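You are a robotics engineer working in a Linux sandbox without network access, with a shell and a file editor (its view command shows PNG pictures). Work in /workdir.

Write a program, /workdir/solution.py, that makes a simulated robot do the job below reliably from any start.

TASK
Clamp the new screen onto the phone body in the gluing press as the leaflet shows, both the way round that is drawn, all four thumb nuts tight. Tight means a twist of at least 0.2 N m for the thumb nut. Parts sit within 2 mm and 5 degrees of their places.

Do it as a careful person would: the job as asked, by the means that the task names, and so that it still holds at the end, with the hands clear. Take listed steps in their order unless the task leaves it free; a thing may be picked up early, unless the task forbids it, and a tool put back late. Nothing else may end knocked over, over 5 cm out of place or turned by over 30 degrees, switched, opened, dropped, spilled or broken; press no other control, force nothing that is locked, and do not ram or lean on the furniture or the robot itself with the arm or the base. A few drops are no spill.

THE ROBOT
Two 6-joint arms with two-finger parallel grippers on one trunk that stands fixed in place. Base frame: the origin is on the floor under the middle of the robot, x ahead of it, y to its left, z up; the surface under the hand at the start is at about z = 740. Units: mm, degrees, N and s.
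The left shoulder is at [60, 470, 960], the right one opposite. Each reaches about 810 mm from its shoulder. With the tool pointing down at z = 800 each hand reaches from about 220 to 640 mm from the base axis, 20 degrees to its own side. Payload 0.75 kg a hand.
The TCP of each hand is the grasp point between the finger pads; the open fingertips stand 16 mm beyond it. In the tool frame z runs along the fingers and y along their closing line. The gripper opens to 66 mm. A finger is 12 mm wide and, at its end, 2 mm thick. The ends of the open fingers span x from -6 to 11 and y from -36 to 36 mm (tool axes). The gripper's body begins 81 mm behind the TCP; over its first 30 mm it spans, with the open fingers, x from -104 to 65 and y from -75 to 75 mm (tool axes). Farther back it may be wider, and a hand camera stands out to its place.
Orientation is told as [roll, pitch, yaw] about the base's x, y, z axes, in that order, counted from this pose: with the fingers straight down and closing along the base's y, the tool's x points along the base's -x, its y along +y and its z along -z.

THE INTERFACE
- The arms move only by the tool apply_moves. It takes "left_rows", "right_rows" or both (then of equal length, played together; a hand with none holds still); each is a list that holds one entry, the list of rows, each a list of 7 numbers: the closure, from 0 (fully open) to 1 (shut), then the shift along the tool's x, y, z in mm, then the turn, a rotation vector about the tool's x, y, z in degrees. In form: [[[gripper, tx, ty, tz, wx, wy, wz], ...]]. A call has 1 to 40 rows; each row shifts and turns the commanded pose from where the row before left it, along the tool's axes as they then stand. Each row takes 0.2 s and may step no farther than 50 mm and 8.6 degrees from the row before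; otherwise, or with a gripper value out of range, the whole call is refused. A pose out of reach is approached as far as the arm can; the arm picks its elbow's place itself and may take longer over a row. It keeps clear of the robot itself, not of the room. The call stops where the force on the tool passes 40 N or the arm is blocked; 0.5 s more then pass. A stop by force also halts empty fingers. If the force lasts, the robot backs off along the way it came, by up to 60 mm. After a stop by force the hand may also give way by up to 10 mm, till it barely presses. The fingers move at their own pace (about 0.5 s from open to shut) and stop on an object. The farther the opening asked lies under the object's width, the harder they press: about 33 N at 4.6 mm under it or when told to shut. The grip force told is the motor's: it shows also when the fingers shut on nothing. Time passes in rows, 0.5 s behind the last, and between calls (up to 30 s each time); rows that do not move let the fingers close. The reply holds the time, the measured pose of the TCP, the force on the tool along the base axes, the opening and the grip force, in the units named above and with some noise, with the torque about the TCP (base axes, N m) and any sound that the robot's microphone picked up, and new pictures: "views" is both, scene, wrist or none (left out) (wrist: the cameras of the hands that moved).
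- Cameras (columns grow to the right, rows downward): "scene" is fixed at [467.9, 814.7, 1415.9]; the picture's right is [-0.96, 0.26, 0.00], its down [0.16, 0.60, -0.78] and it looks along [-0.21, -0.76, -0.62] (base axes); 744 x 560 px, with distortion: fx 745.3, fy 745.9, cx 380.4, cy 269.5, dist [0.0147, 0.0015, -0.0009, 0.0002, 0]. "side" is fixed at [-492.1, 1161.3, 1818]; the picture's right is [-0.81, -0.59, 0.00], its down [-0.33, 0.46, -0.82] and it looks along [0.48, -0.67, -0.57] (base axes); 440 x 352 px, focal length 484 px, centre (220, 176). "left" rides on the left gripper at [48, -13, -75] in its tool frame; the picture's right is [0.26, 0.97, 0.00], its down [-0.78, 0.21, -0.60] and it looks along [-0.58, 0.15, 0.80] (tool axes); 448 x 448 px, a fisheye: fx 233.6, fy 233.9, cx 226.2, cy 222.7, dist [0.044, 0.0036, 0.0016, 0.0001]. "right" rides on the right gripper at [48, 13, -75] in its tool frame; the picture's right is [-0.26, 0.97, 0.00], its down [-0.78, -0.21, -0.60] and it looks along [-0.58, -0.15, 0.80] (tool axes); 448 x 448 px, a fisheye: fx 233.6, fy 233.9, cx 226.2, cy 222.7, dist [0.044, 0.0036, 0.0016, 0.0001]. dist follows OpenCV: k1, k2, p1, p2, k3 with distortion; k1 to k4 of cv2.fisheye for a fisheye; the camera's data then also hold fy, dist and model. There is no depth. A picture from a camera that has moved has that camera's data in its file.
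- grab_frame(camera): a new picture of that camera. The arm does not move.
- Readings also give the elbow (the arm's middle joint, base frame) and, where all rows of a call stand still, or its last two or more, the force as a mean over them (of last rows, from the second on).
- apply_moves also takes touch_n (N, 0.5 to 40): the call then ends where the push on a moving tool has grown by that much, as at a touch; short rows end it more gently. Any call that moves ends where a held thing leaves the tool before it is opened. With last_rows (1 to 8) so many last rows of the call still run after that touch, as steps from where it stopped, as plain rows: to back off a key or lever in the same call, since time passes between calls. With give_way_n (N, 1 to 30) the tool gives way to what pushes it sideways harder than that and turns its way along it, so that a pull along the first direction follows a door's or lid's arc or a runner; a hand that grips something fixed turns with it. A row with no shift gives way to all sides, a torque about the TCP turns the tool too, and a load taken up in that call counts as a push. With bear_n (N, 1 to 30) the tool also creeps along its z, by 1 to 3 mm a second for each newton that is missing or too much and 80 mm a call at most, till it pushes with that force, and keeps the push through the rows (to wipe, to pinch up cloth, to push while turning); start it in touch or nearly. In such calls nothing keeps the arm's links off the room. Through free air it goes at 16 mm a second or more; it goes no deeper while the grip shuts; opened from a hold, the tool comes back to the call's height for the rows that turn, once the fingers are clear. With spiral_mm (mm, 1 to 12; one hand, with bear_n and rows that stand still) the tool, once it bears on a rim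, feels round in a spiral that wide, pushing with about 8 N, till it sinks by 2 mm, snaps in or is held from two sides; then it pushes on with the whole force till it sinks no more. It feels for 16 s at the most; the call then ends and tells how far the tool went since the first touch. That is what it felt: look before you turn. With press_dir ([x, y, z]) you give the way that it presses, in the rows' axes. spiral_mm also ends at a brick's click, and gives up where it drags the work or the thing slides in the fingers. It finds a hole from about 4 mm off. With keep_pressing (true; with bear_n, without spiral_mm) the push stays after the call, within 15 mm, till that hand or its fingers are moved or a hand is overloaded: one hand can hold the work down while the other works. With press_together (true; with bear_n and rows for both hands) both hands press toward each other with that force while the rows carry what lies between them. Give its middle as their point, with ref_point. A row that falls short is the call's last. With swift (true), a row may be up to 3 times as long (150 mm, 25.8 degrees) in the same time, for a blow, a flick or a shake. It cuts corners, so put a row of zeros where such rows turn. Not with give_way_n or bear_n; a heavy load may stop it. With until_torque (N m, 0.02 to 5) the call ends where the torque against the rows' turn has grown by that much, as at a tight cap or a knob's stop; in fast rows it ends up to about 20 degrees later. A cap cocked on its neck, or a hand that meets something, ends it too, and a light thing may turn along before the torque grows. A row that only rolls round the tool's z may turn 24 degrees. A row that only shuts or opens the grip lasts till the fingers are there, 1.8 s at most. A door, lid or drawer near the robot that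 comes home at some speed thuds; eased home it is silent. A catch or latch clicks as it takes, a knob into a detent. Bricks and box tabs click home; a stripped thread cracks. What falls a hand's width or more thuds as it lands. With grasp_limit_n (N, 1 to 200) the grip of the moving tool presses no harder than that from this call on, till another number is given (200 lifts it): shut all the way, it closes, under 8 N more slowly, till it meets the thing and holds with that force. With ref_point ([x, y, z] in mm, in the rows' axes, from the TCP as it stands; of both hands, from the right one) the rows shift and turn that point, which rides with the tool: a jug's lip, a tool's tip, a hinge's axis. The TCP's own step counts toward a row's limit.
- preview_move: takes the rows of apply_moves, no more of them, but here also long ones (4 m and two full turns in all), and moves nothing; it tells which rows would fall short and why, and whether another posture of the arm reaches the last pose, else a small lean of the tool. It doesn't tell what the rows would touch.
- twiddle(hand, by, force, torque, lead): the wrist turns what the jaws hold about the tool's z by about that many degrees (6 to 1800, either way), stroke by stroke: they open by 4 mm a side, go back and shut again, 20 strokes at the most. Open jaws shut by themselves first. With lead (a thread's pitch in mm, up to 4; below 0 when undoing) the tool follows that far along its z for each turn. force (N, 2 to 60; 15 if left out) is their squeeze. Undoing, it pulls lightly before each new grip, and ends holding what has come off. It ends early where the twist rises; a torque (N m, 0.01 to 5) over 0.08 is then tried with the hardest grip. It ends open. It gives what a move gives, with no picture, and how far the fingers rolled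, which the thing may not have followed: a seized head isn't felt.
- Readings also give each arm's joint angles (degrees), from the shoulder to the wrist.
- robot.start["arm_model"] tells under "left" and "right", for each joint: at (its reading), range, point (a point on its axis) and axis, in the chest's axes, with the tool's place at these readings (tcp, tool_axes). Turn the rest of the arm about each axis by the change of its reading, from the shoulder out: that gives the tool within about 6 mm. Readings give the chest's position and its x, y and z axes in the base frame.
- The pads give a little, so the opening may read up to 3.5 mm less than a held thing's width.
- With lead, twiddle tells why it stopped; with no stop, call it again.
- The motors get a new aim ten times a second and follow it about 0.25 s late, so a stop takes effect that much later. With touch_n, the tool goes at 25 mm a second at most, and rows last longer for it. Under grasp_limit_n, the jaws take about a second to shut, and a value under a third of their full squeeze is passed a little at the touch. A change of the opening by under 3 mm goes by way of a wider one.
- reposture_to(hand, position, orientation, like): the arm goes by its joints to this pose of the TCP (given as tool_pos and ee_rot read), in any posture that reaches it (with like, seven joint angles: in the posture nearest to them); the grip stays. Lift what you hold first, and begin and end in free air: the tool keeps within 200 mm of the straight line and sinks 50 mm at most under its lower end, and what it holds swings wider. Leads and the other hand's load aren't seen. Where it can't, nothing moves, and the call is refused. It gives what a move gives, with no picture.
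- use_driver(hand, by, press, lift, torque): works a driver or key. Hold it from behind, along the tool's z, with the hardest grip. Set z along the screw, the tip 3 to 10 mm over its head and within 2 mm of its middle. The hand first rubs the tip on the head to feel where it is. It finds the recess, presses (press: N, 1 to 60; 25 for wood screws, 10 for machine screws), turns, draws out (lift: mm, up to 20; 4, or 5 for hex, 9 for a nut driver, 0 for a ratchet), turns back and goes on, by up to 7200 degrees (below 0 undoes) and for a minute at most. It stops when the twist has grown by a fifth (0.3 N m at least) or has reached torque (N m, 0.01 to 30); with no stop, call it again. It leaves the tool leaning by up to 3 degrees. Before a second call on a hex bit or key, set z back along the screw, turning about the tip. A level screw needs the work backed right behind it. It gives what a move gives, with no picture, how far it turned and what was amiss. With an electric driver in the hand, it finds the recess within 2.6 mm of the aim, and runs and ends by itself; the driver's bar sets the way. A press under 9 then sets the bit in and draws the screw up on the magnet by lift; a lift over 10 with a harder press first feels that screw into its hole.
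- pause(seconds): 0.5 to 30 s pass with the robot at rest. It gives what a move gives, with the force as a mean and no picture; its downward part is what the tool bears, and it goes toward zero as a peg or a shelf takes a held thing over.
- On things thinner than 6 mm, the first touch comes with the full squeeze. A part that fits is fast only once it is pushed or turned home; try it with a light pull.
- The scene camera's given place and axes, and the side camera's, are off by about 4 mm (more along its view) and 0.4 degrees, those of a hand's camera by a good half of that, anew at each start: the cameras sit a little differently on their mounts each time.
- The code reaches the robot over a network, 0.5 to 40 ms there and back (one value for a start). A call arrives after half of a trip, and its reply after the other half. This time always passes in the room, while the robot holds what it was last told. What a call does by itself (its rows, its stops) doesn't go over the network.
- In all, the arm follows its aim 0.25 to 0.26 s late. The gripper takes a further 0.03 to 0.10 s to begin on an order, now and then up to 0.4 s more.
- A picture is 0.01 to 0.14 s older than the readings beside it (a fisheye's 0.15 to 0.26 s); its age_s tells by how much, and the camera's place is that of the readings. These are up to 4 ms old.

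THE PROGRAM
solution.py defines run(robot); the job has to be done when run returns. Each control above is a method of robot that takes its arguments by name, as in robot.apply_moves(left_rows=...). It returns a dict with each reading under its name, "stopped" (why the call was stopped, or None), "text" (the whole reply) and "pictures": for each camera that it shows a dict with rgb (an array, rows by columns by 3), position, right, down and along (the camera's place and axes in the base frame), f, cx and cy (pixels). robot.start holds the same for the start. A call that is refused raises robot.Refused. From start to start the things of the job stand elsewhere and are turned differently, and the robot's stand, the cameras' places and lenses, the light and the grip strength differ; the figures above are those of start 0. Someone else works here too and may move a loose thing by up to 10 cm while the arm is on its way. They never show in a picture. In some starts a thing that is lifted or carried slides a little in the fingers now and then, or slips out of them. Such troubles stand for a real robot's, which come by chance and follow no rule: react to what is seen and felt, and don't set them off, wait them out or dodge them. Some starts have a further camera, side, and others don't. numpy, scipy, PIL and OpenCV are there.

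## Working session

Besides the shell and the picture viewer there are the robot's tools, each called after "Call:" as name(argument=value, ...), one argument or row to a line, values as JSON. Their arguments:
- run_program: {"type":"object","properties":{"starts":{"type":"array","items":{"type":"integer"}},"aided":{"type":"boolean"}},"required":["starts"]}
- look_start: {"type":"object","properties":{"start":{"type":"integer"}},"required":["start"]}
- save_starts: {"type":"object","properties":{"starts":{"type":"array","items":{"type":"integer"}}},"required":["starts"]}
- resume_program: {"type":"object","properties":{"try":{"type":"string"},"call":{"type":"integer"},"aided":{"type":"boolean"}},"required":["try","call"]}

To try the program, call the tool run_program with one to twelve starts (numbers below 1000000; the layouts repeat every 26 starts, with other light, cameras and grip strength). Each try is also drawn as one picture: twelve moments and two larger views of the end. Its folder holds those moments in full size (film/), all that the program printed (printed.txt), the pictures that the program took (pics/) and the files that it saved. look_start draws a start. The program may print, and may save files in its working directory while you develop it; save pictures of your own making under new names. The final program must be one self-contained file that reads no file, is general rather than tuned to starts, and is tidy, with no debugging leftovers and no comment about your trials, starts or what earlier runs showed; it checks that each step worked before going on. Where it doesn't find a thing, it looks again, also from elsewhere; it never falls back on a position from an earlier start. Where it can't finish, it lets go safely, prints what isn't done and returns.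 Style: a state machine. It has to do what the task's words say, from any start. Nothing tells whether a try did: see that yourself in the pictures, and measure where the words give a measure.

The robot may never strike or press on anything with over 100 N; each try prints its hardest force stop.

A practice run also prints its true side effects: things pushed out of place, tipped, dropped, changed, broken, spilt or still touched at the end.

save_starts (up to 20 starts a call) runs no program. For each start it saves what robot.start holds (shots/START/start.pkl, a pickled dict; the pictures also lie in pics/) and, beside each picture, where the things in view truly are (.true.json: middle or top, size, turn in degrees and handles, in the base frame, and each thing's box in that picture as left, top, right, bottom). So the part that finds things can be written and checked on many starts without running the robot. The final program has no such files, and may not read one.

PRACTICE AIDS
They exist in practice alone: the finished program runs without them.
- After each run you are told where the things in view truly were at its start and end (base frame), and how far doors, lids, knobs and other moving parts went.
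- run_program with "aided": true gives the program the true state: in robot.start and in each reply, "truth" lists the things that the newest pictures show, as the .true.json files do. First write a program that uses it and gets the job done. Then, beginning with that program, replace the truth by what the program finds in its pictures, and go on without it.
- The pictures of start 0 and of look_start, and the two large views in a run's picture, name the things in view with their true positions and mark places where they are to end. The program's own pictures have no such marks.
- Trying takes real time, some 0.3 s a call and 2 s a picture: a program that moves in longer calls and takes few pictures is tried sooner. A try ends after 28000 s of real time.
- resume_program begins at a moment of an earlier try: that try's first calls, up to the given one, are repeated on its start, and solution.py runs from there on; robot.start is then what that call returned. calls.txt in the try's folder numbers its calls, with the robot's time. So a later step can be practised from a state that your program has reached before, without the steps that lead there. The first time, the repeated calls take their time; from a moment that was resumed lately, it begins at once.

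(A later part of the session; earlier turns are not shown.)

```bash
cd /workdir && cat src/f_find.py
```

```text
# ---------------------------------------------------------------- what is on the table

# Colours as lightness in per cent of the table's, and as the two tints less the table's.
TINTS = {
    "black": lambda L, a, b: L < 55,
    "brass": lambda L, a, b: (b > 34) & (a < -16) & (a > -75),
    "white": lambda L, a, b: (L > 108) & (np.abs(b + 2) < 13) & (a < -8) & (a > -28),
    "red": lambda L, a, b: (a < -60) & (b < 35),
    "orange": lambda L, a, b: (a < -55) & (b > 38),
    "green": lambda L, a, b: (a > 26) & (b > 12),
}
RAISED = (0, 1, 16, 32, 48)     # how much higher than usual a fallen thing may lie
CLOSE = 220.0                   # the distance within which a camera shows how a small thing lies
CELL, CORNER, CELLS = 2.0, np.array([100.0, -700.0]), (700, 450)
LEAFLET_WIDTH, TABLE_DEPTH = 416.0, 190.0
STAND_FRONT, STAND_TOP = 195.0, 825.0


def tinted(view, kind):
    """Masks of the kind's colour; a second one tells black things from their shadows, or finds white ones in shade."""
    L, a, b = view.tints
    masks = [TINTS[kind.tint](L, a, b)]
    if kind.tint == "black":
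        masks.append(L < 42)
    elif kind.tint == "white":
        ground = cv2.medianBlur(np.clip(L, 0, 255).astype(np.uint8), 51)
        masks.append((L > 1.2 * ground) & (np.abs(b - 3) < 16) & (a < 0) & (a > -28))
    return masks


def wrong_way_up(view, X):
    """Whether a nut that is close by shows its collar where it should show its plain face, or the reverse."""
    eye = inv(X)[:3, 3]
    if np.linalg.norm(eye) > CLOSE or abs(unit(eye)[2]) < 0.5:
        return False
    face = np.array([ring(r, 14.2 if eye[2] > 0 else 6) for r in np.arange(5.5, 11.6, 0.5)])
    L = view.sample(view.colour, view.project(carry(X, face)), cv2.INTER_CUBIC)[..., 0]
    ringed = np.median(np.abs(L[4:] - 2 * L[2:-2] + L[:-4]).max(0)) > 0.085 * L.mean()
    return ringed == (eye[2] > 0)


def cells(points):
    """The column and row of each point in a map of the table."""
    return np.clip(np.round((points[..., :2] - CORNER) / CELL), 0, (CELLS[1] - 1, CELLS[0] - 1)).astype(np.int32)


@dataclass
class Find:
    """A thing seen in a picture: the guess that the fit began from, and how its colour fills and surrounds it."""
    thing: Thing
    guess: np.ndarray
    doubt: np.ndarray
    fit: Fit
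    inside: float
    around: float


class Leaflet:
    """A tent card behind the work; its frame is at the middle of its foot, with x pointing back."""

    def __init__(self, slope, aside):
        self.slope, self.aside = slope, aside
        self.pose, self.sightings = None, []
        sheet, raised = oblong(330, LEAFLET_WIDTH, 0, centre=(165, 0)), pose(ry(-slope))
        edges = drawn(sheet, 8, (-0.15, 0.35, 0.2))
        self.corners, self.model = carry(raised, sheet), flat(edges[edges.point[:, 0] < 270].moved(raised))

    def sight(self, view, camera, work):
        """Look for it behind this point; its pose is the median of all sightings."""
        guess = pose(p=(work[0] + 85, work[1] + self.aside, TABLE))
        X0 = inv(camera) @ guess
        X = view.search(self.model, [X0 @ pose(rz(a * DEG)) for a in (-2, 0, 2)], lattice(90, 4))
        fit = view.fit(self.model, X0, spread(50, 50, 1.5, 0.4, 0.4, 1.5), X)
        if fit.share > 0.55 and fit.count > 30 and np.linalg.eigvalsh(fit.info[:2, :2])[0] > 0.5:
            T = camera @ fit.X
            self.sightings.append((*T[:2, 3], yaw_of(T)))
        x, y, yaw = np.median(self.sightings or [(*guess[:2, 3], 0)], axis=0)
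        self.pose = pose(rz(yaw), (x, y, TABLE))


class Bench:
    """The loose parts, the parts that are in the press, and the leaflets that stand behind them."""

    def __init__(self, world):
        self.world = world
        self.loose, self.placed = [], {}
        self.table_colour, self.calibrated = {}, {}
        self.leaflets = Leaflet(62.8 * DEG, 0), Leaflet(60 * DEG, -560)
        self.backdrop = np.full(CELLS, TABLE - 5, np.float32)

    @property
    def press(self):
        return self.world.pose["press"]

    def see(self, view):
        """Ready a picture for use: leave out the fingers, and measure its colours against the table's."""
        side = view.side
        if not self.calibrated.get(side) and view.opening > WIDE - 3:
            self.calibrated[side] = self.world.calibrate(view)
        view = view.without(inv(self.world.mount[side]), fingers(view.opening))
        if side not in self.table_colour:
            ground, usable, _ = self.ground(view, TABLE)
            colour = view.colour[usable & (np.abs(ground[..., 0] - 430) < 180)]
            green = (colour[:, 0] > 30) & (np.abs(colour[:, 1] - 18) < 12) & (np.abs(colour[:, 2] - 9) < 14)
            self.table_colour[side] = np.median(colour[green], axis=0)
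        L, a, b = self.table_colour[side]
        view.tints = 100 * view.colour[..., 0] / L, view.colour[..., 1] - a, view.colour[..., 2] - b
        return view

    def ground(self, view, z):
        """Where each pixel's ray meets this height, whether it does so steeply enough, and the area it covers."""
        camera = self.world.camera(view)
        rays = view.rays() @ camera[:3, :3].T
        steep, height = np.maximum(-rays[..., 2], 0.05), camera[2, 3] - z
        return (camera[:3, 3] + rays * (height / steep)[..., None], (view.free > 0) & (steep > 0.4),
                (height / view.lens["f"]) ** 2 / steep ** 3)

    def chart(self, view, work):
        """Take in where the leaflets stand behind this point of the table, and map their heights."""
        camera = self.world.camera(view)
        row, column = np.indices(CELLS)
        ground = np.dstack([CORNER + CELL * np.dstack([column, row]), np.full(CELLS, TABLE)])
        self.backdrop = np.full(CELLS, TABLE - 5, np.float32)
        for leaflet in self.leaflets:
            leaflet.sight(view, camera, work)
            depth, lane, _ = np.moveaxis(carry(inv(leaflet.pose), ground), -1, 0)
            under = (depth > 0) & ((np.abs(lane) < LEAFLET_WIDTH / 2) | (depth > TABLE_DEPTH))
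            self.backdrop[under] = np.maximum(self.backdrop, TABLE + depth * np.tan(leaflet.slope))[under]

    def heights(self, but=()):
        """A map of how high everything stands, with small margins; but lists loose things and places to leave out."""
        heights = grown(self.backdrop, 1)
        heights[:, :cells(np.array([STAND_FRONT, 0]))[0]] = STAND_TOP
        standing = ([(PRESS, self.press)] + [(t.kind, self.press @ t.pose) for place, t in self.placed.items() if place not in but]
                    + [(t.kind, t.pose) for t in self.loose if t not in but])
        pieces = [carry(T, piece) for kind, T in standing for piece in kind.pieces]
        things = np.zeros(CELLS, np.float32)
        for piece in sorted(pieces, key=lambda piece: piece[:, 2].max()):
            cv2.fillConvexPoly(things, cv2.convexHull(cells(piece)), float(piece[:, 2].max()))
        return np.maximum(heights, things)

    @staticmethod
    def patch_match(view, kind, X):
        """How well the kind's colour fills its patch at this pose, and how far it runs on round the patch."""
        patch = view.outline(X, kind.patch)
        inside, around = grown(patch, -1) & view.free, (grown(patch, 5) - grown(patch, 2)) & view.free
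        if not inside.any() or not around.any():
            return 0.0, 0.0
        glare = (view.tints[0] > 110) & (kind.tint == "brass")
        return max((((mask | glare)[inside > 0].mean(), mask[around > 0].mean()) for mask in tinted(view, kind)),
                   key=lambda match: match[0] - match[1])

    def examine(self, view, kind, mark, reach, rest, fallen=False):
        """A find of a thing whose patch lies within reach of this point of the room; a fallen one may lie askew."""
        back = inv(self.world.camera(view))
        about = lambda R, point: pose(R, point - R @ kind.mark)
        gap = max(3, 300 / kind.radius) * DEG
        turns = np.arange(0, kind.period or gap, gap)
        X = view.search(kind, [back @ about(rz(a), mark) for a in turns], lattice(reach, 2.5))
        T = inv(back) @ X
        mark, R = carry(T, kind.mark), T[:3, :3]
        ray = (mark - inv(back)[:3, 3]) / (mark[2] - inv(back)[2, 3])
        level = [back @ about(R @ rz(a * gap), mark + ray * dz) for a in ((-0.7, 0, 0.7) if kind.period else (0,))
                 for dz in ((-5, 0, 5) if kind.small else (-14, -7, 0, 7, 14))]
        X = view.search(kind, level, lattice(3, 1.5))
        T, doubt, fit = self.weigh(view, kind, X, rest, 0.7)
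        model, least, reach = (TIPPED_WASHER, TIPPED, 7.5) if kind is WASHER else (kind, 7 * DEG, 3) if kind.small else (kind, 0, 6)
        tilted = lambda *leans: [back @ about(turn(lean * DEG * axis) @ R, mark) for axis in ring(1, 0, 12) for lean in leans]
        askew, shifts, to_beat = [], lattice(reach, 1.5), fit.share + 0.12
        close = np.linalg.norm(X[:3, 3]) < CLOSE
        if kind.small and fit.share < (0.9 if close else 0.65 * (kind is NUT or fallen)):
            askew = [(tilted(*{NUT: (43, 25), WASHER: (45, 30)}.get(kind, (15, 32) if fallen else (15,))), shifts)]
            if kind is NUT and (close or fallen):
                askew += [(starts, lattice(7.5, 1.5, np.arange(-9, 10, 1.5))) for starts in (tilted(90), tilted(180)[:1])]
        elif fallen and not kind.small:
            askew = [([X @ motion(np.array([0, 0, dz, roll * DEG, pitch * DEG, yaw * DEG])) for dz, roll, pitch, yaw
                       in itertools.product((-6, 0, 6), (-10, 0, 10), (-10, -5, 0, 5, 10), (-3, 0, 3))], shifts)]
        for starts, shifts in askew:
            other = self.weigh(view, model, view.search(model, starts, shifts), rest, 10)
            if other[2].share > to_beat and (inv(back) @ other[2].X)[2, 2] <= np.cos(least):
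                T, doubt, fit = other
                to_beat = fit.share + 0.05
        inside, around = self.patch_match(view, kind, fit.X)
        trace(view, "find", kind, fit, inside - around)  # DEV
        merit = fit.share + inside - around - np.linalg.norm(fit.X[:3, 3]) / 1000
        return Find(Thing(kind, inv(back) @ fit.X, merit, fallen), T, doubt, fit, inside, around)

    def weigh(self, view, kind, X, rest, lean):
        """Fit a thing from this start, knowing only about how high it rests and how far it may lean."""
        T = self.world.camera(view) @ X
        T[2, 3] = rest + kind.perch(T)
        doubt = spread(15, 15, 0.2, 0.1, 0.1, 6) if kind is PRESS else spread(15, 15, 5, lean, lean, 6 if kind.period else 0.01)
        self.world.suppose("thing", T, doubt)
        X0, S, _ = self.world.expect(view, "thing")
        fit = view.fit(kind, X0, S, X, (4, 3, 2, 2) if lean < 1 or kind.small else (7, 5, 4, 3, 2, 2))
        fit.share -= 0.3 * (kind is NUT and abs(T[2, 2]) > 0.5 and wrong_way_up(view, fit.X))
        return T, doubt, fit

    def find(self, view, kind, raised=0, near=None):
        """The things of this kind that the view shows, the clearest first; fallen ones are sought raised by so much.

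        Round the pose near, they are also sought by their edges alone.
        """
        rest = kind.rest + raised
        ground, usable, area = self.ground(view, rest + kind.mark[2])
        marks, finds = [], []
        for mask in tinted(view, kind):
            count, label = cv2.connectedComponents((mask & usable).astype(np.uint8))
            total = np.bincount(label.ravel(), area.ravel(), count)
            marks += [np.average(ground[label == k], 0, area[label == k])
                      for k in np.flatnonzero((total[1:] > kind.area[0]) & (total[1:] < kind.area[1])) + 1]
        marks = [(mark, 18 if kind in (PAD, PLATE) else 5) for mark in marks]
        if near is not None:
            marks.append((np.r_[near[:2, 3], rest + kind.mark[2]], 40))
        for mark, reach in marks:
            known = any(np.hypot(*(carry(find.thing.pose, kind.mark) - mark)[:2]) < 15 for find in finds)
            if 180 < mark[0] < 800 and abs(mark[1]) < 600 and not known:
                find = self.examine(view, kind, mark, reach, rest, raised > 0)
                share, match = find.fit.share, find.inside - find.around
                if find.fit.count > 20 and (share > 0.55 and match > 0.5 and share + match > 1.3
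                                            or near is not None and share > 0.7 and match > 0.2):
                    finds.append(find)
        return sorted(finds, key=lambda find: -find.thing.merit)

    def locate(self, view, thing):
        """A find of a listed thing from close by, or None."""
        kind = thing.kind
        find = self.examine(view, kind, carry(thing.pose, kind.mark), 23, max(thing.footing, kind.rest), thing.fallen)
        share = find.fit.share
        sure = share + find.inside - find.around * (kind is BLOCK) > 1.35 or share > (0.8 if kind.small else 0.65)
        finds = [find] if find.fit.count > 30 and share > 0.55 and sure else []
        if not finds or share < 0.75:
            finds += [find for find in self.find(view, kind) if apart(find.thing.pose, thing.pose) < 28 + 0.3 * kind.radius]
        return max(finds, key=lambda find: find.thing.merit, default=None)

    def adopt(self, view, slot, find):
        """Follow this find from now on."""
        self.world.suppose(slot, find.guess, find.doubt)
        self.world.absorb(view, slot, find.fit)

    def gather(self, view, kinds, raised=(0,), near=None, close=False):
        """List the things that the view shows, if they rest on something; tells whether any was new.

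        With near, only things round that pose count; from close by, they are also sought by their edges alone.
        """
        known, back = len(self.loose), inv(self.world.camera(view))
        for leaflet in self.leaflets:
            view = view.without(back @ leaflet.pose, [leaflet.corners], 1)
        fitted = [carry(t.pose, piece) for t in self.placed.values() if t.kind in {WASHER, NUT} & set(kinds)
                  for piece in t.kind.pieces]
        view = view.without(back @ self.press, fitted + STUD_ENDS * (WASHER in kinds), 1)
        heights = self.heights(but=[thing for thing in self.loose if thing.kind in kinds])
        heights[heights == STAND_TOP] = TABLE - 5
        for kind, by in itertools.product(kinds, raised):
            for find in self.find(view, kind, by, near if close else None):
                column, row = cells(find.thing.pose[:3, 3])
                under, around = (heights[max(row - r, 0):row + r + 1, max(column - r, 0):column + r + 1]
                                 for r in (3, int(kind.radius / CELL)))
                rests = np.percentile(under, 25) - 8 < find.thing.footing < (around.max() + 20 if by else np.inf)
                if rests and (near is None or apart(find.thing.pose, near) < 160):
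                    self.enter(find.thing)
        return len(self.loose) > known

    def enter(self, thing):
        """List a loose part, unless it is listed from a better picture or lies in the press."""
        kind, placed = thing.kind, list(self.placed.values())
        if any(t.kind is kind and apart(self.press @ t.pose, thing.pose) < 1.3 * kind.radius
               for t in placed if kind.small or t is placed[-1]):
            return
        same = [t for t in self.loose if t.kind is kind and apart(t.pose, thing.pose) < 0.5 * kind.radius + 22]
        thing.pose[2, 3] += max(kind.rest - 2 - thing.footing, 0)
        if all(t.merit < thing.merit for t in same):
            self.loose = [t for t in self.loose if t not in same] + [thing]

    def overlaps(self, thing):
        """Whether a small thing lies within a large one's outline, and so may only be a part of that."""
        return thing.kind.small and any((np.abs(inv(t.pose) @ thing.pose[:, 3])[:2] < t.kind.corners.max(0)[:2]).all()
                                        for t in self.loose if not t.kind.small)

    def follow(self, view, slot, kind, strays=(0, 4)):
        """Look for a thing where it is expected, then as if it had strayed by so many mm, and take in what is seen.

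        Gives the share of its edges that showed, or 0 if they were too few.
        """
        X0, known, _ = self.world.expect(view, slot)
        best = needed = None
        for stray in strays:
            doubt = spread(stray, stray, 0, 0, 0, 0.5 * stray * (kind.period > 0))
            S = known + doubt
            reach = np.clip(3 * np.sqrt(S[0, 0] + S[1, 1]), 4, 18 + 2 * stray * (not kind.small))
            swing = min(3 * np.sqrt(S[5, 5]), 12 * DEG) * (kind.period > 0)
            n, lift = int(swing * kind.radius / 2), min(reach / 3, 4)
            starts = [X0 @ pose(rz(swing * k / max(n, 1))) for k in range(-n, n + 1)]
            X = view.search(kind, starts, lattice(reach, max(1.5, reach / 18), (-lift, 0, lift)))
            fit = view.fit(kind, X0, S, X, (4, 3, 2, 2))
            if slot == "press":
                wide = view.fit(kind, X0, S, fit.X, (16, 12, 8, 6, 4, 3, 2, 2))
                fit = wide if wide.count > 1.06 * fit.count else fit
            if best is None or fit.count > 1.15 * best.count + 10 * (slot == "press"):
                best, needed = fit, doubt
            if best.share > (0.6 if slot == "press" else 0.7):
                break
        trace(view, "follow", kind, best, motion_of(inv(X0) @ best.X))  # DEV
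        share, count = (0.35, 35) if slot == "press" else (0.55, 20)
        if best.share < share or best.count < count:
            return 0.0
        self.world.doubt(slot, needed)
        self.world.absorb(view, slot, best)
        return best.share
```

```bash
cd /workdir && sed -n 1,420p src/i_job.py
```

```text
# ---------------------------------------------------------------- the job

@dataclass
class Plan:
    """One carry: a thing, the arm and grasp for it, and a place in the press or a spot to take it anew from."""
    cost: float
    thing: Thing
    side: str
    grasp: np.ndarray
    width: float
    place: Thing = None
    spot: np.ndarray = None


class Job:
    """A state machine: each state is a method that returns the next."""
    PARK = {"left": hand_at(280, 380, 960), "right": hand_at(280, -380, 960)}
    RELAY_COST = 6.0                # the cost of setting a thing down to take it anew
    CHANGE_COST = 2.5               # the cost of leaving a thing to the other arm after a close look
    FAR_OUT = 5.0                   # the cost of setting the plate in, beyond which the press is drawn nearer
    CAUGHT = 9.0                    # the force (N) with which a nut on its thread holds the hand down
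    PATIENCE = 16                   # setbacks in a row before giving up
    SNUG, TIGHT, AIMED = 0.1, 0.27, 0.35    # twists of a nut (N m): run down, tight with a margin, and aimed for

    def __init__(self, robot):
        self.world = World()
        self.bench = Bench(self.world)
        self.arms = {side: Arm(robot, side, self.world) for side in HANDS}
        self.arm = self.plan = self.hold = self.lost = self.nut = self.stopped_in = None
        self.parked, self.mishaps, self.shelves = set(), {side: [] for side in HANDS}, []
        self.snug, self.tried, self.tight = [], [], []
        self.press_known = self.press_sought = self.press_drawn = self.hold_clear = False
        self.surveys = self.setbacks = 0

    def run(self):
        state = self.begin
        while state:
            snapshot(self, state)  # DEV
            try:
                state = state()
            except Trouble as trouble:
                note("TROUBLE", trouble, show=True)  # DEV
                self.setbacks += 1
                self.stopped_in = self.stopped_in if state == self.recover else state
                state = self.recover if self.setbacks < self.PATIENCE + 4 else None
        for step in STEPS:
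            left = [place for place in step if place not in (self.tight if place.kind is NUT else self.bench.placed)]
            if left:
                print(f"Not done: {len(left)} x {left[0].kind.name}")

    # ------------------------------------------------------------ helpers

    def open_places(self):
        return next((left for step in STEPS for left in [[p for p in step if p not in self.bench.placed]] if left), [])

    def places_at(self, thing):
        """The open places that a loose thing may already lie in."""
        return [place for place in self.open_places() if apart(thing.pose, self.bench.press @ place.pose) < 12]

    def planner(self, *but):
        return Planner(self.world, self.bench.heights(but), self.mishaps)

    def travel(self, goal, look=False):
        """Go to a pose over everything that is in the way; a load from far back goes round the leaflet, not over it."""
        arm, via = self.arm, []
        points = hand_points(max(arm.opening, WIDE * (1 - arm.closure)))
        if self.hold is not None:
            points = np.vstack([points, carry(self.hold, wireframe(self.plan.thing.kind.pieces, 10))])
            (x, y), (x0, y0) = arm.tool[:2, 3], self.bench.press[:2, 3]
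            if x > x0 + 60 and abs(y - y0) > 150 and apart(arm.tool, goal) > 100:
                via = [(x0, y)]
        self.parked.discard(arm.side)
        arm.move(*self.planner().route(arm.side, arm.tool, within_reach(arm.side, goal, REACH + 3), points, via), look=look)
        arm.get_in_step()

    def look_from(self, stand):
        """Go to a stand, drawn up and back as far as what is under it needs, and look for the press."""
        if self.hold is None:
            self.arm.closure = 0.0
        stands = np.array([within_reach(self.arm.side, shifted(stand, (-2 * k, 0, 5 * k)), REACH) for k in range(30)])
        room = clearance(self.planner().roomy, stands, hand_points(WIDE))
        self.travel(stands[np.minimum(room, 15).argmax()], look=True)
        view = self.see() if self.hold is None else self.see_hold()
        return view, self.see_press(view, strays=(0, 4, 12))

    def use(self, side):
        """Work with this arm from now on; the other keeps out of its way."""
        for other in HANDS:
            if other != side and other not in self.parked:
                self.arm = self.arms[other]
                self.arm.closure = 0.0
                self.travel(self.PARK[other])
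                self.parked.add(other)
        self.arm = self.arms.get(side, self.arm)

    def see(self):
        return self.bench.see(self.arm.view())

    def see_press(self, view, placing=None, strays=(0, 4)):
        """Take in where the press stands; placing is a place whose part was just put in."""
        bench, share = self.bench, 0.0
        if self.press_known:
            placed = list(bench.placed.values())
            if placing and placing.kind is PLATE:
                placed.append(placing)
            glass = next((t.pose for t in placed if t.kind is PLATE), None)
            if self.hold is not None and self.plan.thing.kind is PLATE:
                glass = inv(bench.press) @ self.arm.tool @ self.hold
            eye = inv(self.world.expect(view, "press")[0])[:3, 3]
            share = bench.follow(view, "press", assembly(placed, glass, eye), strays)
        for find in bench.find(view, PRESS)[:1] if share < 0.6 else ():
            if find.fit.share > 0.7 and find.fit.count > 110 and (not share or apart(find.thing.pose, bench.press) > 6):
                bench.adopt(view, "press", find)
                self.press_known = True
                return True
        return share > 0

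    def jolt(self, by=1.5):
        """The press stands loose, so any touch may shift it."""
        self.world.doubt("press", spread(by, by, 0, 0, 0, by / 2))

    def gripping(self, width):
        return abs(self.arm.opening - width + 1) < 4.5

    def clamped(self, lying):
        """A thing's pose in the tool's frame once the fingers have centred it from where it lay."""
        off = motion_of(lying @ self.plan.grasp)
        return motion(off * (1, 0, 1, 0.5, 1, 0)) @ inv(self.plan.grasp)

    def overhang(self):
        """How far the fingertips stand below the held thing's underside."""
        tips = np.vstack(fingers(self.arm.opening))
        return -carry(inv(self.hold), tips)[:, 2].min()

    def righted(self):
        """A hold for setting the thing down as near to upright as the hand can lean."""
        pitch = np.arctan2(self.hold[0, 2], -self.hold[2, 2])
        hold = pose(ry(pitch - np.clip(pitch, -39 * DEG, 39 * DEG)) @ self.hold[:3, :3], self.hold[:3, 3])
        return hold @ pose(p=carry(inv(hold) @ self.hold, self.plan.thing.kind.corners)[:, 2].min() * UP)

    def rolled(self):
        """Whether a held washer sits so askew between the fingers that a push would tip it out."""
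        return self.plan.thing.kind is WASHER and abs(self.hold[1, 2]) > np.sin(6.5 * DEG)

    def see_hold(self):
        """Take in how the thing sits in the fingers, where it may have slid; gives the view without it."""
        view = self.see()
        kind, back = self.plan.thing.kind, inv(self.world.mount[self.arm.side])
        if not self.gripping(self.plan.width):
            raise Trouble(f"the {kind.name} is not in the fingers")
        view.either_way = kind is WASHER
        model, roll = (washer_in_shade, 12) if kind is WASHER else (kind, 1)
        X0, A = back @ self.hold, adjoint(inv(self.hold) @ pose(p=TIP))
        swung = lambda a, b: X0 @ motion(A @ (0, 0, 0, a * DEG, b * DEG, 0))
        fit = view.fit(model, X0, A @ spread(2, 0.5, 1.5, roll / 2, 3, 0.7) @ A.T,
                       view.search(model, [X0], lattice(4.5, 1.5, (-3, 0, 3))), (4, 3, 2, 2))
        if fit.share < 0.7:
            pitches = np.arange(-30, 31, 6) if kind.small else np.arange(-18, 19, 2)
            starts = [swung(a, b) for a in (range(-24, 25, 12) if kind is WASHER else (0,)) for b in pitches]
            slid = view.fit(model, X0, A @ spread(5, 0.5, 3, roll / 2, 10, 0.7) @ A.T,
                            view.search(model, starts, lattice(7.5, 1.5, (-3, 0, 3))), (4, 3, 2, 2))
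            fit = slid if slid.share > fit.share + 0.1 else fit
        trace(view, "hold", kind, fit, motion_of(inv(X0) @ fit.X))  # DEV
        self.hold_clear = fit.share > 0.6
        if fit.share > 0.45:
            self.hold = inv(back) @ fit.X
        view.either_way = False
        return view.without(back @ self.hold, kind.patch if kind is PLATE else kind.pieces)

    # ------------------------------------------------------------ finding and choosing

    def begin(self):
        for side, arm in self.arms.items():
            self.bench.calibrated[side] = self.world.calibrate(arm.view())
            arm.get_in_step()
        return self.survey

    def survey(self):
        """Look over the table with both hands' cameras, from other places each time."""
        bench = self.bench
        self.surveys += 1
        if self.surveys > 3:
            return self.finish
        dx, dy = ((0, 0), (30, 50), (-30, -50))[self.surveys - 1]
        bench.loose = []
        for side, stands in (("left", ((-70, 0, 12), (-200, 0, 0), (-130, 190, 5), (-50, 190, 15))),
                             ("right", ((-70, -70, 15), (-140, -220, 5), (-30, -270, 20)))):
            self.use(side)
            for x, y, lean in stands:
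                x0, y0 = bench.press[:2, 3] if self.press_known else (480, 60)
                view, _ = self.look_from(hand_at(max(x0 + x + dx, 240), y0 + y + dy, 915, lean))
                bench.chart(view, bench.press[:2, 3] if self.press_known else (x0, y0))
                bench.gather(view, PARTS)
                if bench.placed:
                    bench.gather(view, [self.open_places()[0].kind], RAISED[1:])
        self.shortlist()
        note("loose", [(t.kind.name[-5:], t.pose[:3, 3].round().tolist(), round(float(t.merit), 1)) for t in bench.loose])  # DEV
        return self.choose if self.press_known else self.survey

    def shortlist(self):
        """Keep the likeliest finds of each kind, no more than are still wanted."""
        bench, mishaps = self.bench, sum(self.mishaps.values(), [])
        wanted = [place.kind for step in STEPS for place in step if place not in bench.placed]
        doubt = lambda t: 0.6 * bench.overlaps(t) + 0.2 * sum(apart(T, t.pose) < 25 for T in mishaps) - t.merit
        bench.loose = [thing for kind in PARTS
                       for thing in sorted((t for t in bench.loose if t.kind is kind), key=doubt)[:wanted.count(kind)]]

    def spots(self, kind):
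        """Where a thing may be set down to be taken anew: on the plate or where it lay, or on a free stand."""
        if not kind.small:
            return [T @ A for shelf, T in self.shelves if shelf is PAD and kind is not PLATE for A in PAD.alike()]
        beds = [t.pose @ pose(p=(0, 0, 8)) for t in self.bench.loose if t.kind is PLATE]
        beds += [T for shelf, T in self.shelves if shelf is PLATE]
        turns = np.arange(12 if kind.period else 1) * 30 * DEG
        spots = [T @ pose(rz(a), (x, 0, 0)) for T in beds[:1] for x in (-72, 72) for a in turns]
        return [T for T in spots if all(apart(T, t.pose) > 45 for t in self.bench.loose if t.kind.small)]

    def best_plan(self, first=None, at_hand=None):
        """Share out the step's things among its places; gives the carry of first, or else the cheapest.

        Things that have fallen or lie in the press come before others.  The arm at hand, if any, is preferred.
        """
        places, planner = self.open_places(), self.planner()
        kind = places[0].kind
        poses, widths = grasps(kind)
        steep = -poses[:, 2, 2] < np.cos(STEEP)
        things = [thing for thing in self.bench.loose if thing.kind is kind]
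        change = [[self.CHANGE_COST * (at_hand not in (None, side))] for side in HANDS]
        takes = [self.planner(thing).takes(kind, thing.pose) + change for thing in things]
        askew = np.repeat([grip[4] == ASKEW for grip in kind.grips], len(LEANS))
        puts = [np.where(askew, np.inf, 2 * planner.puts(kind, self.bench.press @ place.pose)) for place in places]
        spots = [(T, planner.puts(kind, T) + self.RELAY_COST, planner.takes(kind, T)) for T in self.spots(kind)]

        def carry_of(i, j):
            ways = [(takes[i] + puts[j], places[j], None)]
            ways += [(takes[i] + np.where(steep, 2 * self.RELAY_COST, down) + (up + puts[j]).min(), None, T)
                     for T, down, up in spots]
            costs, place, spot = min(ways, key=lambda way: way[0].min())
            arm, k = np.unravel_index(costs.argmin(), costs.shape)
            return Plan(min(costs.min(), NEVER), things[i], HANDS[arm], poses[k], widths[k], place, spot)

        table = [[carry_of(i, j) for j in range(len(places))] for i in range(len(things))]
        costs = [[plan.cost - 2 * NEVER * (plan.thing is first) for plan in row] for row in table]
        urgent = [thing for thing in things if thing.fallen or self.places_at(thing)]
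        plan = min((table[i][j] for i, j in zip(*linear_sum_assignment(costs))),
                   key=lambda plan: (plan.thing is not first, plan.cost - 100 * (plan.thing in urgent)))
        note("plan", kind.name, plan.thing.pose[:3, 3], plan.side, "cost %.1f lean %.0f width %.0f" % (plan.cost, lean_of(plan.grasp) / DEG, plan.width), "place" if plan.place else "spot", (plan.place.pose if plan.place else plan.spot)[:2, 3])  # DEV
        return plan

    def choose(self):
        """Pick what comes next: a nut to run down, a part to fetch, or a nut to tighten, crosswise and twice round."""
        if self.setbacks >= self.PATIENCE:
            return self.finish
        if not self.bench.placed and not self.press_drawn:
            if self.planner().puts(PLATE, self.bench.press @ STEPS[5][0].pose).min() > self.FAR_OUT:
                return self.draw_press
        places, nuts = self.open_places(), [STEPS[-1][k] for k in (0, 2, 1, 3)]
        self.nut = next((nut for nut in nuts if nut in self.bench.placed and nut not in self.snug), None)
        if self.nut:
            return self.screw
        if not places:
            self.nut = min((nut for nut in nuts if self.tight.count(nut) < 2), key=self.tried.count, default=None)
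            return self.tighten if self.nut else self.finish
        if not any(thing.kind is places[0].kind for thing in self.bench.loose):
            return self.survey
        self.plan = self.best_plan()
        return self.approach if self.plan.cost < NEVER else self.inspect

    def draw_press(self):
        """Draw the empty press a little nearer, each hand in turn by the stud on its side, so that it keeps its heading."""
        bench, self.press_drawn = self.bench, True
        poses, widths = grasps(WASHER)
        for k, side in enumerate(HANDS):
            stud = min((place.pose for place in STEPS[-2]), key=lambda T: apart(bench.press @ T, pose(p=SHOULDER[side])))
            costs = self.planner().reaches(WASHER, bench.press @ stud)[k]
            if np.isinf(costs.min()):
                continue
            self.use(side)
            arm, grasp = self.arm, stud @ poses[costs.argmin()]
            arm.closure = 1 - gape(widths[0]) / WIDE
            self.travel(shifted(bench.press @ grasp, 35 * UP), look=True)
            if not self.see_press(self.see(), strays=(0, 4, 12)):
                raise Trouble("the press is not where it was")
            self.come_round(bench.press @ grasp)
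            arm.jaws(0)
            self.jolt(12)
            note("   stud", arm.opening, arm.tool[:3, 3], bench.press[:3, 3], yaw_of(bench.press) / DEG)  # DEV
            arm.move(shifted(arm.tool, 22 * unit((SHOULDER[side] - arm.tool[:3, 3]) * (1, 1, 0))), speed=20, free=False)
            note("   drawn", arm.tool[:3, 3], arm.reply[side + "_contact_force"])  # DEV
            self.let_go(widths[0])
            self.look_from(hand_at(bench.press[0, 3] - 110, bench.press[1, 3], 915, 10))
            note("   press now", bench.press[:3, 3], yaw_of(bench.press) / DEG)  # DEV
        return self.choose

    # ------------------------------------------------------------ carrying a part

    def approach(self):
        """Look at the thing from just above, and plan anew with what is seen."""
        plan, bench = self.plan, self.bench
        thing = plan.thing
        self.use(plan.side)
        self.arm.closure = 1 - gape(plan.width + 6) / WIDE
        self.travel(shifted(thing.pose @ plan.grasp, 50 * UP), look=True)
        for place in self.places_at(thing):
            if not thing.misplaced and self.accept(place, self.seating(place)):
                bench.loose.remove(thing)
                return self.choose
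        view = self.see()
        find = bench.locate(view, thing)
        if not find:
            self.mishaps[plan.side].append(thing.pose @ plan.grasp)
            bench.loose.remove(thing)
            self.lost = thing
            return self.seek
        bench.adopt(view, "thing", find)
        note("   found off by", self.world.pose["thing"][:3, 3] - thing.pose[:3, 3], "lean %.0f" % (lean_of(self.world.pose["thing"]) / DEG))  # DEV
        if not thing.kind.period:
            self.world.respin("thing", yaw_of(thing.pose) - yaw_of(self.world.pose["thing"]))
        thing.pose = self.world.pose["thing"]
        self.plan = self.best_plan(thing, plan.side)
        if self.plan.cost >= NEVER:
            return self.inspect
        if self.plan.side == plan.side:
            return self.grasp
        self.mishaps[plan.side].append(thing.pose @ plan.grasp)
        return self.approach

    def grasp(self):
        """Come down round the thing, close on it and lift it."""
        plan, arm, world = self.plan, self.arm, self.world
        thing, kind = plan.thing, plan.thing.kind
        goal = lambda: world.pose["thing"] @ plan.grasp
        arm.closure = 1 - gape(plan.width) / WIDE
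        above = shifted(goal(), (kind.band[1] - kind.band[0] + 12) * UP)
        if np.linalg.norm(turn_vector(above[:3, :3].T @ arm.tool[:3, :3])) > 20 * DEG:
            self.travel(above, look=True)
        else:
            arm.move(above, look=True)
        tipped = kind is WASHER and lean_of(thing.pose) > TIPPED
        if not self.bench.follow(self.see(), "thing", TIPPED_WASHER if tipped else kind):
            raise Trouble(f"the {kind.name} is not where it was")
        thing.pose = world.pose["thing"]
        stacked = not kind.small and thing.pose[2, 3] > TABLE + 25
        on_post = kind.rest < thing.pose[2, 3] < kind.rest + 12
        deeper = (-0.3 if on_post else 2) if kind is WASHER else -1.5 * stacked
        self.come_round(shifted(goal(), -deeper * UP), 0.8 if stacked else 2)
        lying, height = inv(arm.tool) @ thing.pose, arm.tool[2, 3]
        if kind is WASHER:
            arm.jaws(0, 6)
        arm.jaws(0, kind.squeeze)
        note("   gripped", arm.opening, motion_of(plan.grasp @ lying) / [1, 1, 1, DEG, DEG, DEG])  # DEV
        if not self.gripping(plan.width):
            raise Trouble(f"the fingers missed the {kind.name}")
        self.hold = self.clamped(lying)
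        self.bench.loose.remove(thing)
        arm.rise(28, look=True)
        if arm.tool[2, 3] < height + 8:
            self.hold = None
            raise Trouble(f"the {kind.name} does not come up")
        self.see_hold()
        if not kind.small and not thing.fallen:
            self.shelves.append((kind, thing.pose))
        note("   overhang", self.overhang())  # DEV
        if plan.place and kind is WASHER and self.setbacks < 4 and (not self.hold_clear or self.overhang() > 5.5):
            self.setbacks += 1
            return self.lay_down
        return self.insert if plan.place else self.lay_down

    def come_round(self, goal, too_deep=2):
        """Bring the open fingers down to a grasp, anew if they end too deep or beside it."""
        for _ in range(4):
            self.arm.move(shifted(goal, 8 * UP), speed=60)
            self.arm.aim(goal, TIP, across=1.4, lean=2.0, yaw=2.0)
            self.arm.lower(goal, TIP, push=5)
            miss = self.arm.miss(goal, TIP)
            if miss[2] < too_deep and np.hypot(*miss[:2]) < 2.6:
                break

    def lay_down(self):
        """Set the thing on a spot or else back where it lay, level, nearly so or as it lay, to be taken anew."""
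        plan, arm, kind, planner = self.plan, self.arm, self.plan.thing.kind, self.planner()
        lay = plan.thing.pose
        level = pose(rz(yaw_of(lay)), (*lay[:2, 3], plan.thing.footing))
        spots = [(plan.spot, 0)] * (plan.spot is not None) + [(T, 10) for T in self.spots(kind) * kind.small] + [(level, 40)]
        ways = [(lay @ plan.grasp, NEVER)]
        holds = (self.hold, 0), (self.righted(), 6), (inv(lay @ plan.grasp) @ level, 15 if lay[2, 2] > 0.5 else 100)
        for (T, extra), (hold, aslant) in itertools.product(spots, holds):
            goal, cost = planner.best_hold(arm.side, kind, T, hold, plan.width)
            ways.append((goal, cost + extra + aslant))
        goal = min(ways, key=lambda way: way[1])[0]
        foot = self.hold[:3, 3]
        self.travel(shifted(goal, 22 * UP))
        arm.move(shifted(goal, 7 * UP), speed=60)
        arm.aim(goal, foot, across=2.5, lean=2.5, yaw=4)
        arm.lower(shifted(goal, -8 * UP), foot, push=5)
        note("   laid at", arm.miss(goal, foot))  # DEV
        T = arm.tool @ self.hold
        thing = Thing(kind, T if kind.perch(T) else pose(rz(yaw_of(T) * (kind.period > 0)), T[:3, 3]))
        self.setbacks += int(T[2, 2] < np.cos(20 * DEG))
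        self.let_go(plan.width)
        self.bench.loose.append(thing)
        if self.setbacks >= self.PATIENCE:
            return self.finish
        if self.setbacks > 4 * (self.surveys + 1):
            return self.survey
        self.plan = self.best_plan(thing)
        return self.approach if self.plan.cost < NEVER else self.choose

    def let_go(self, width, look=False):
        arm = self.arm
        arm.relax()
        self.hold = None
        arm.jaws(gape(width))
        arm.rise(35, look=look)

    def insert(self):
        """Bring the thing over its place, aim it by eye, and lower it."""
        plan, arm, bench = self.plan, self.arm, self.bench
```

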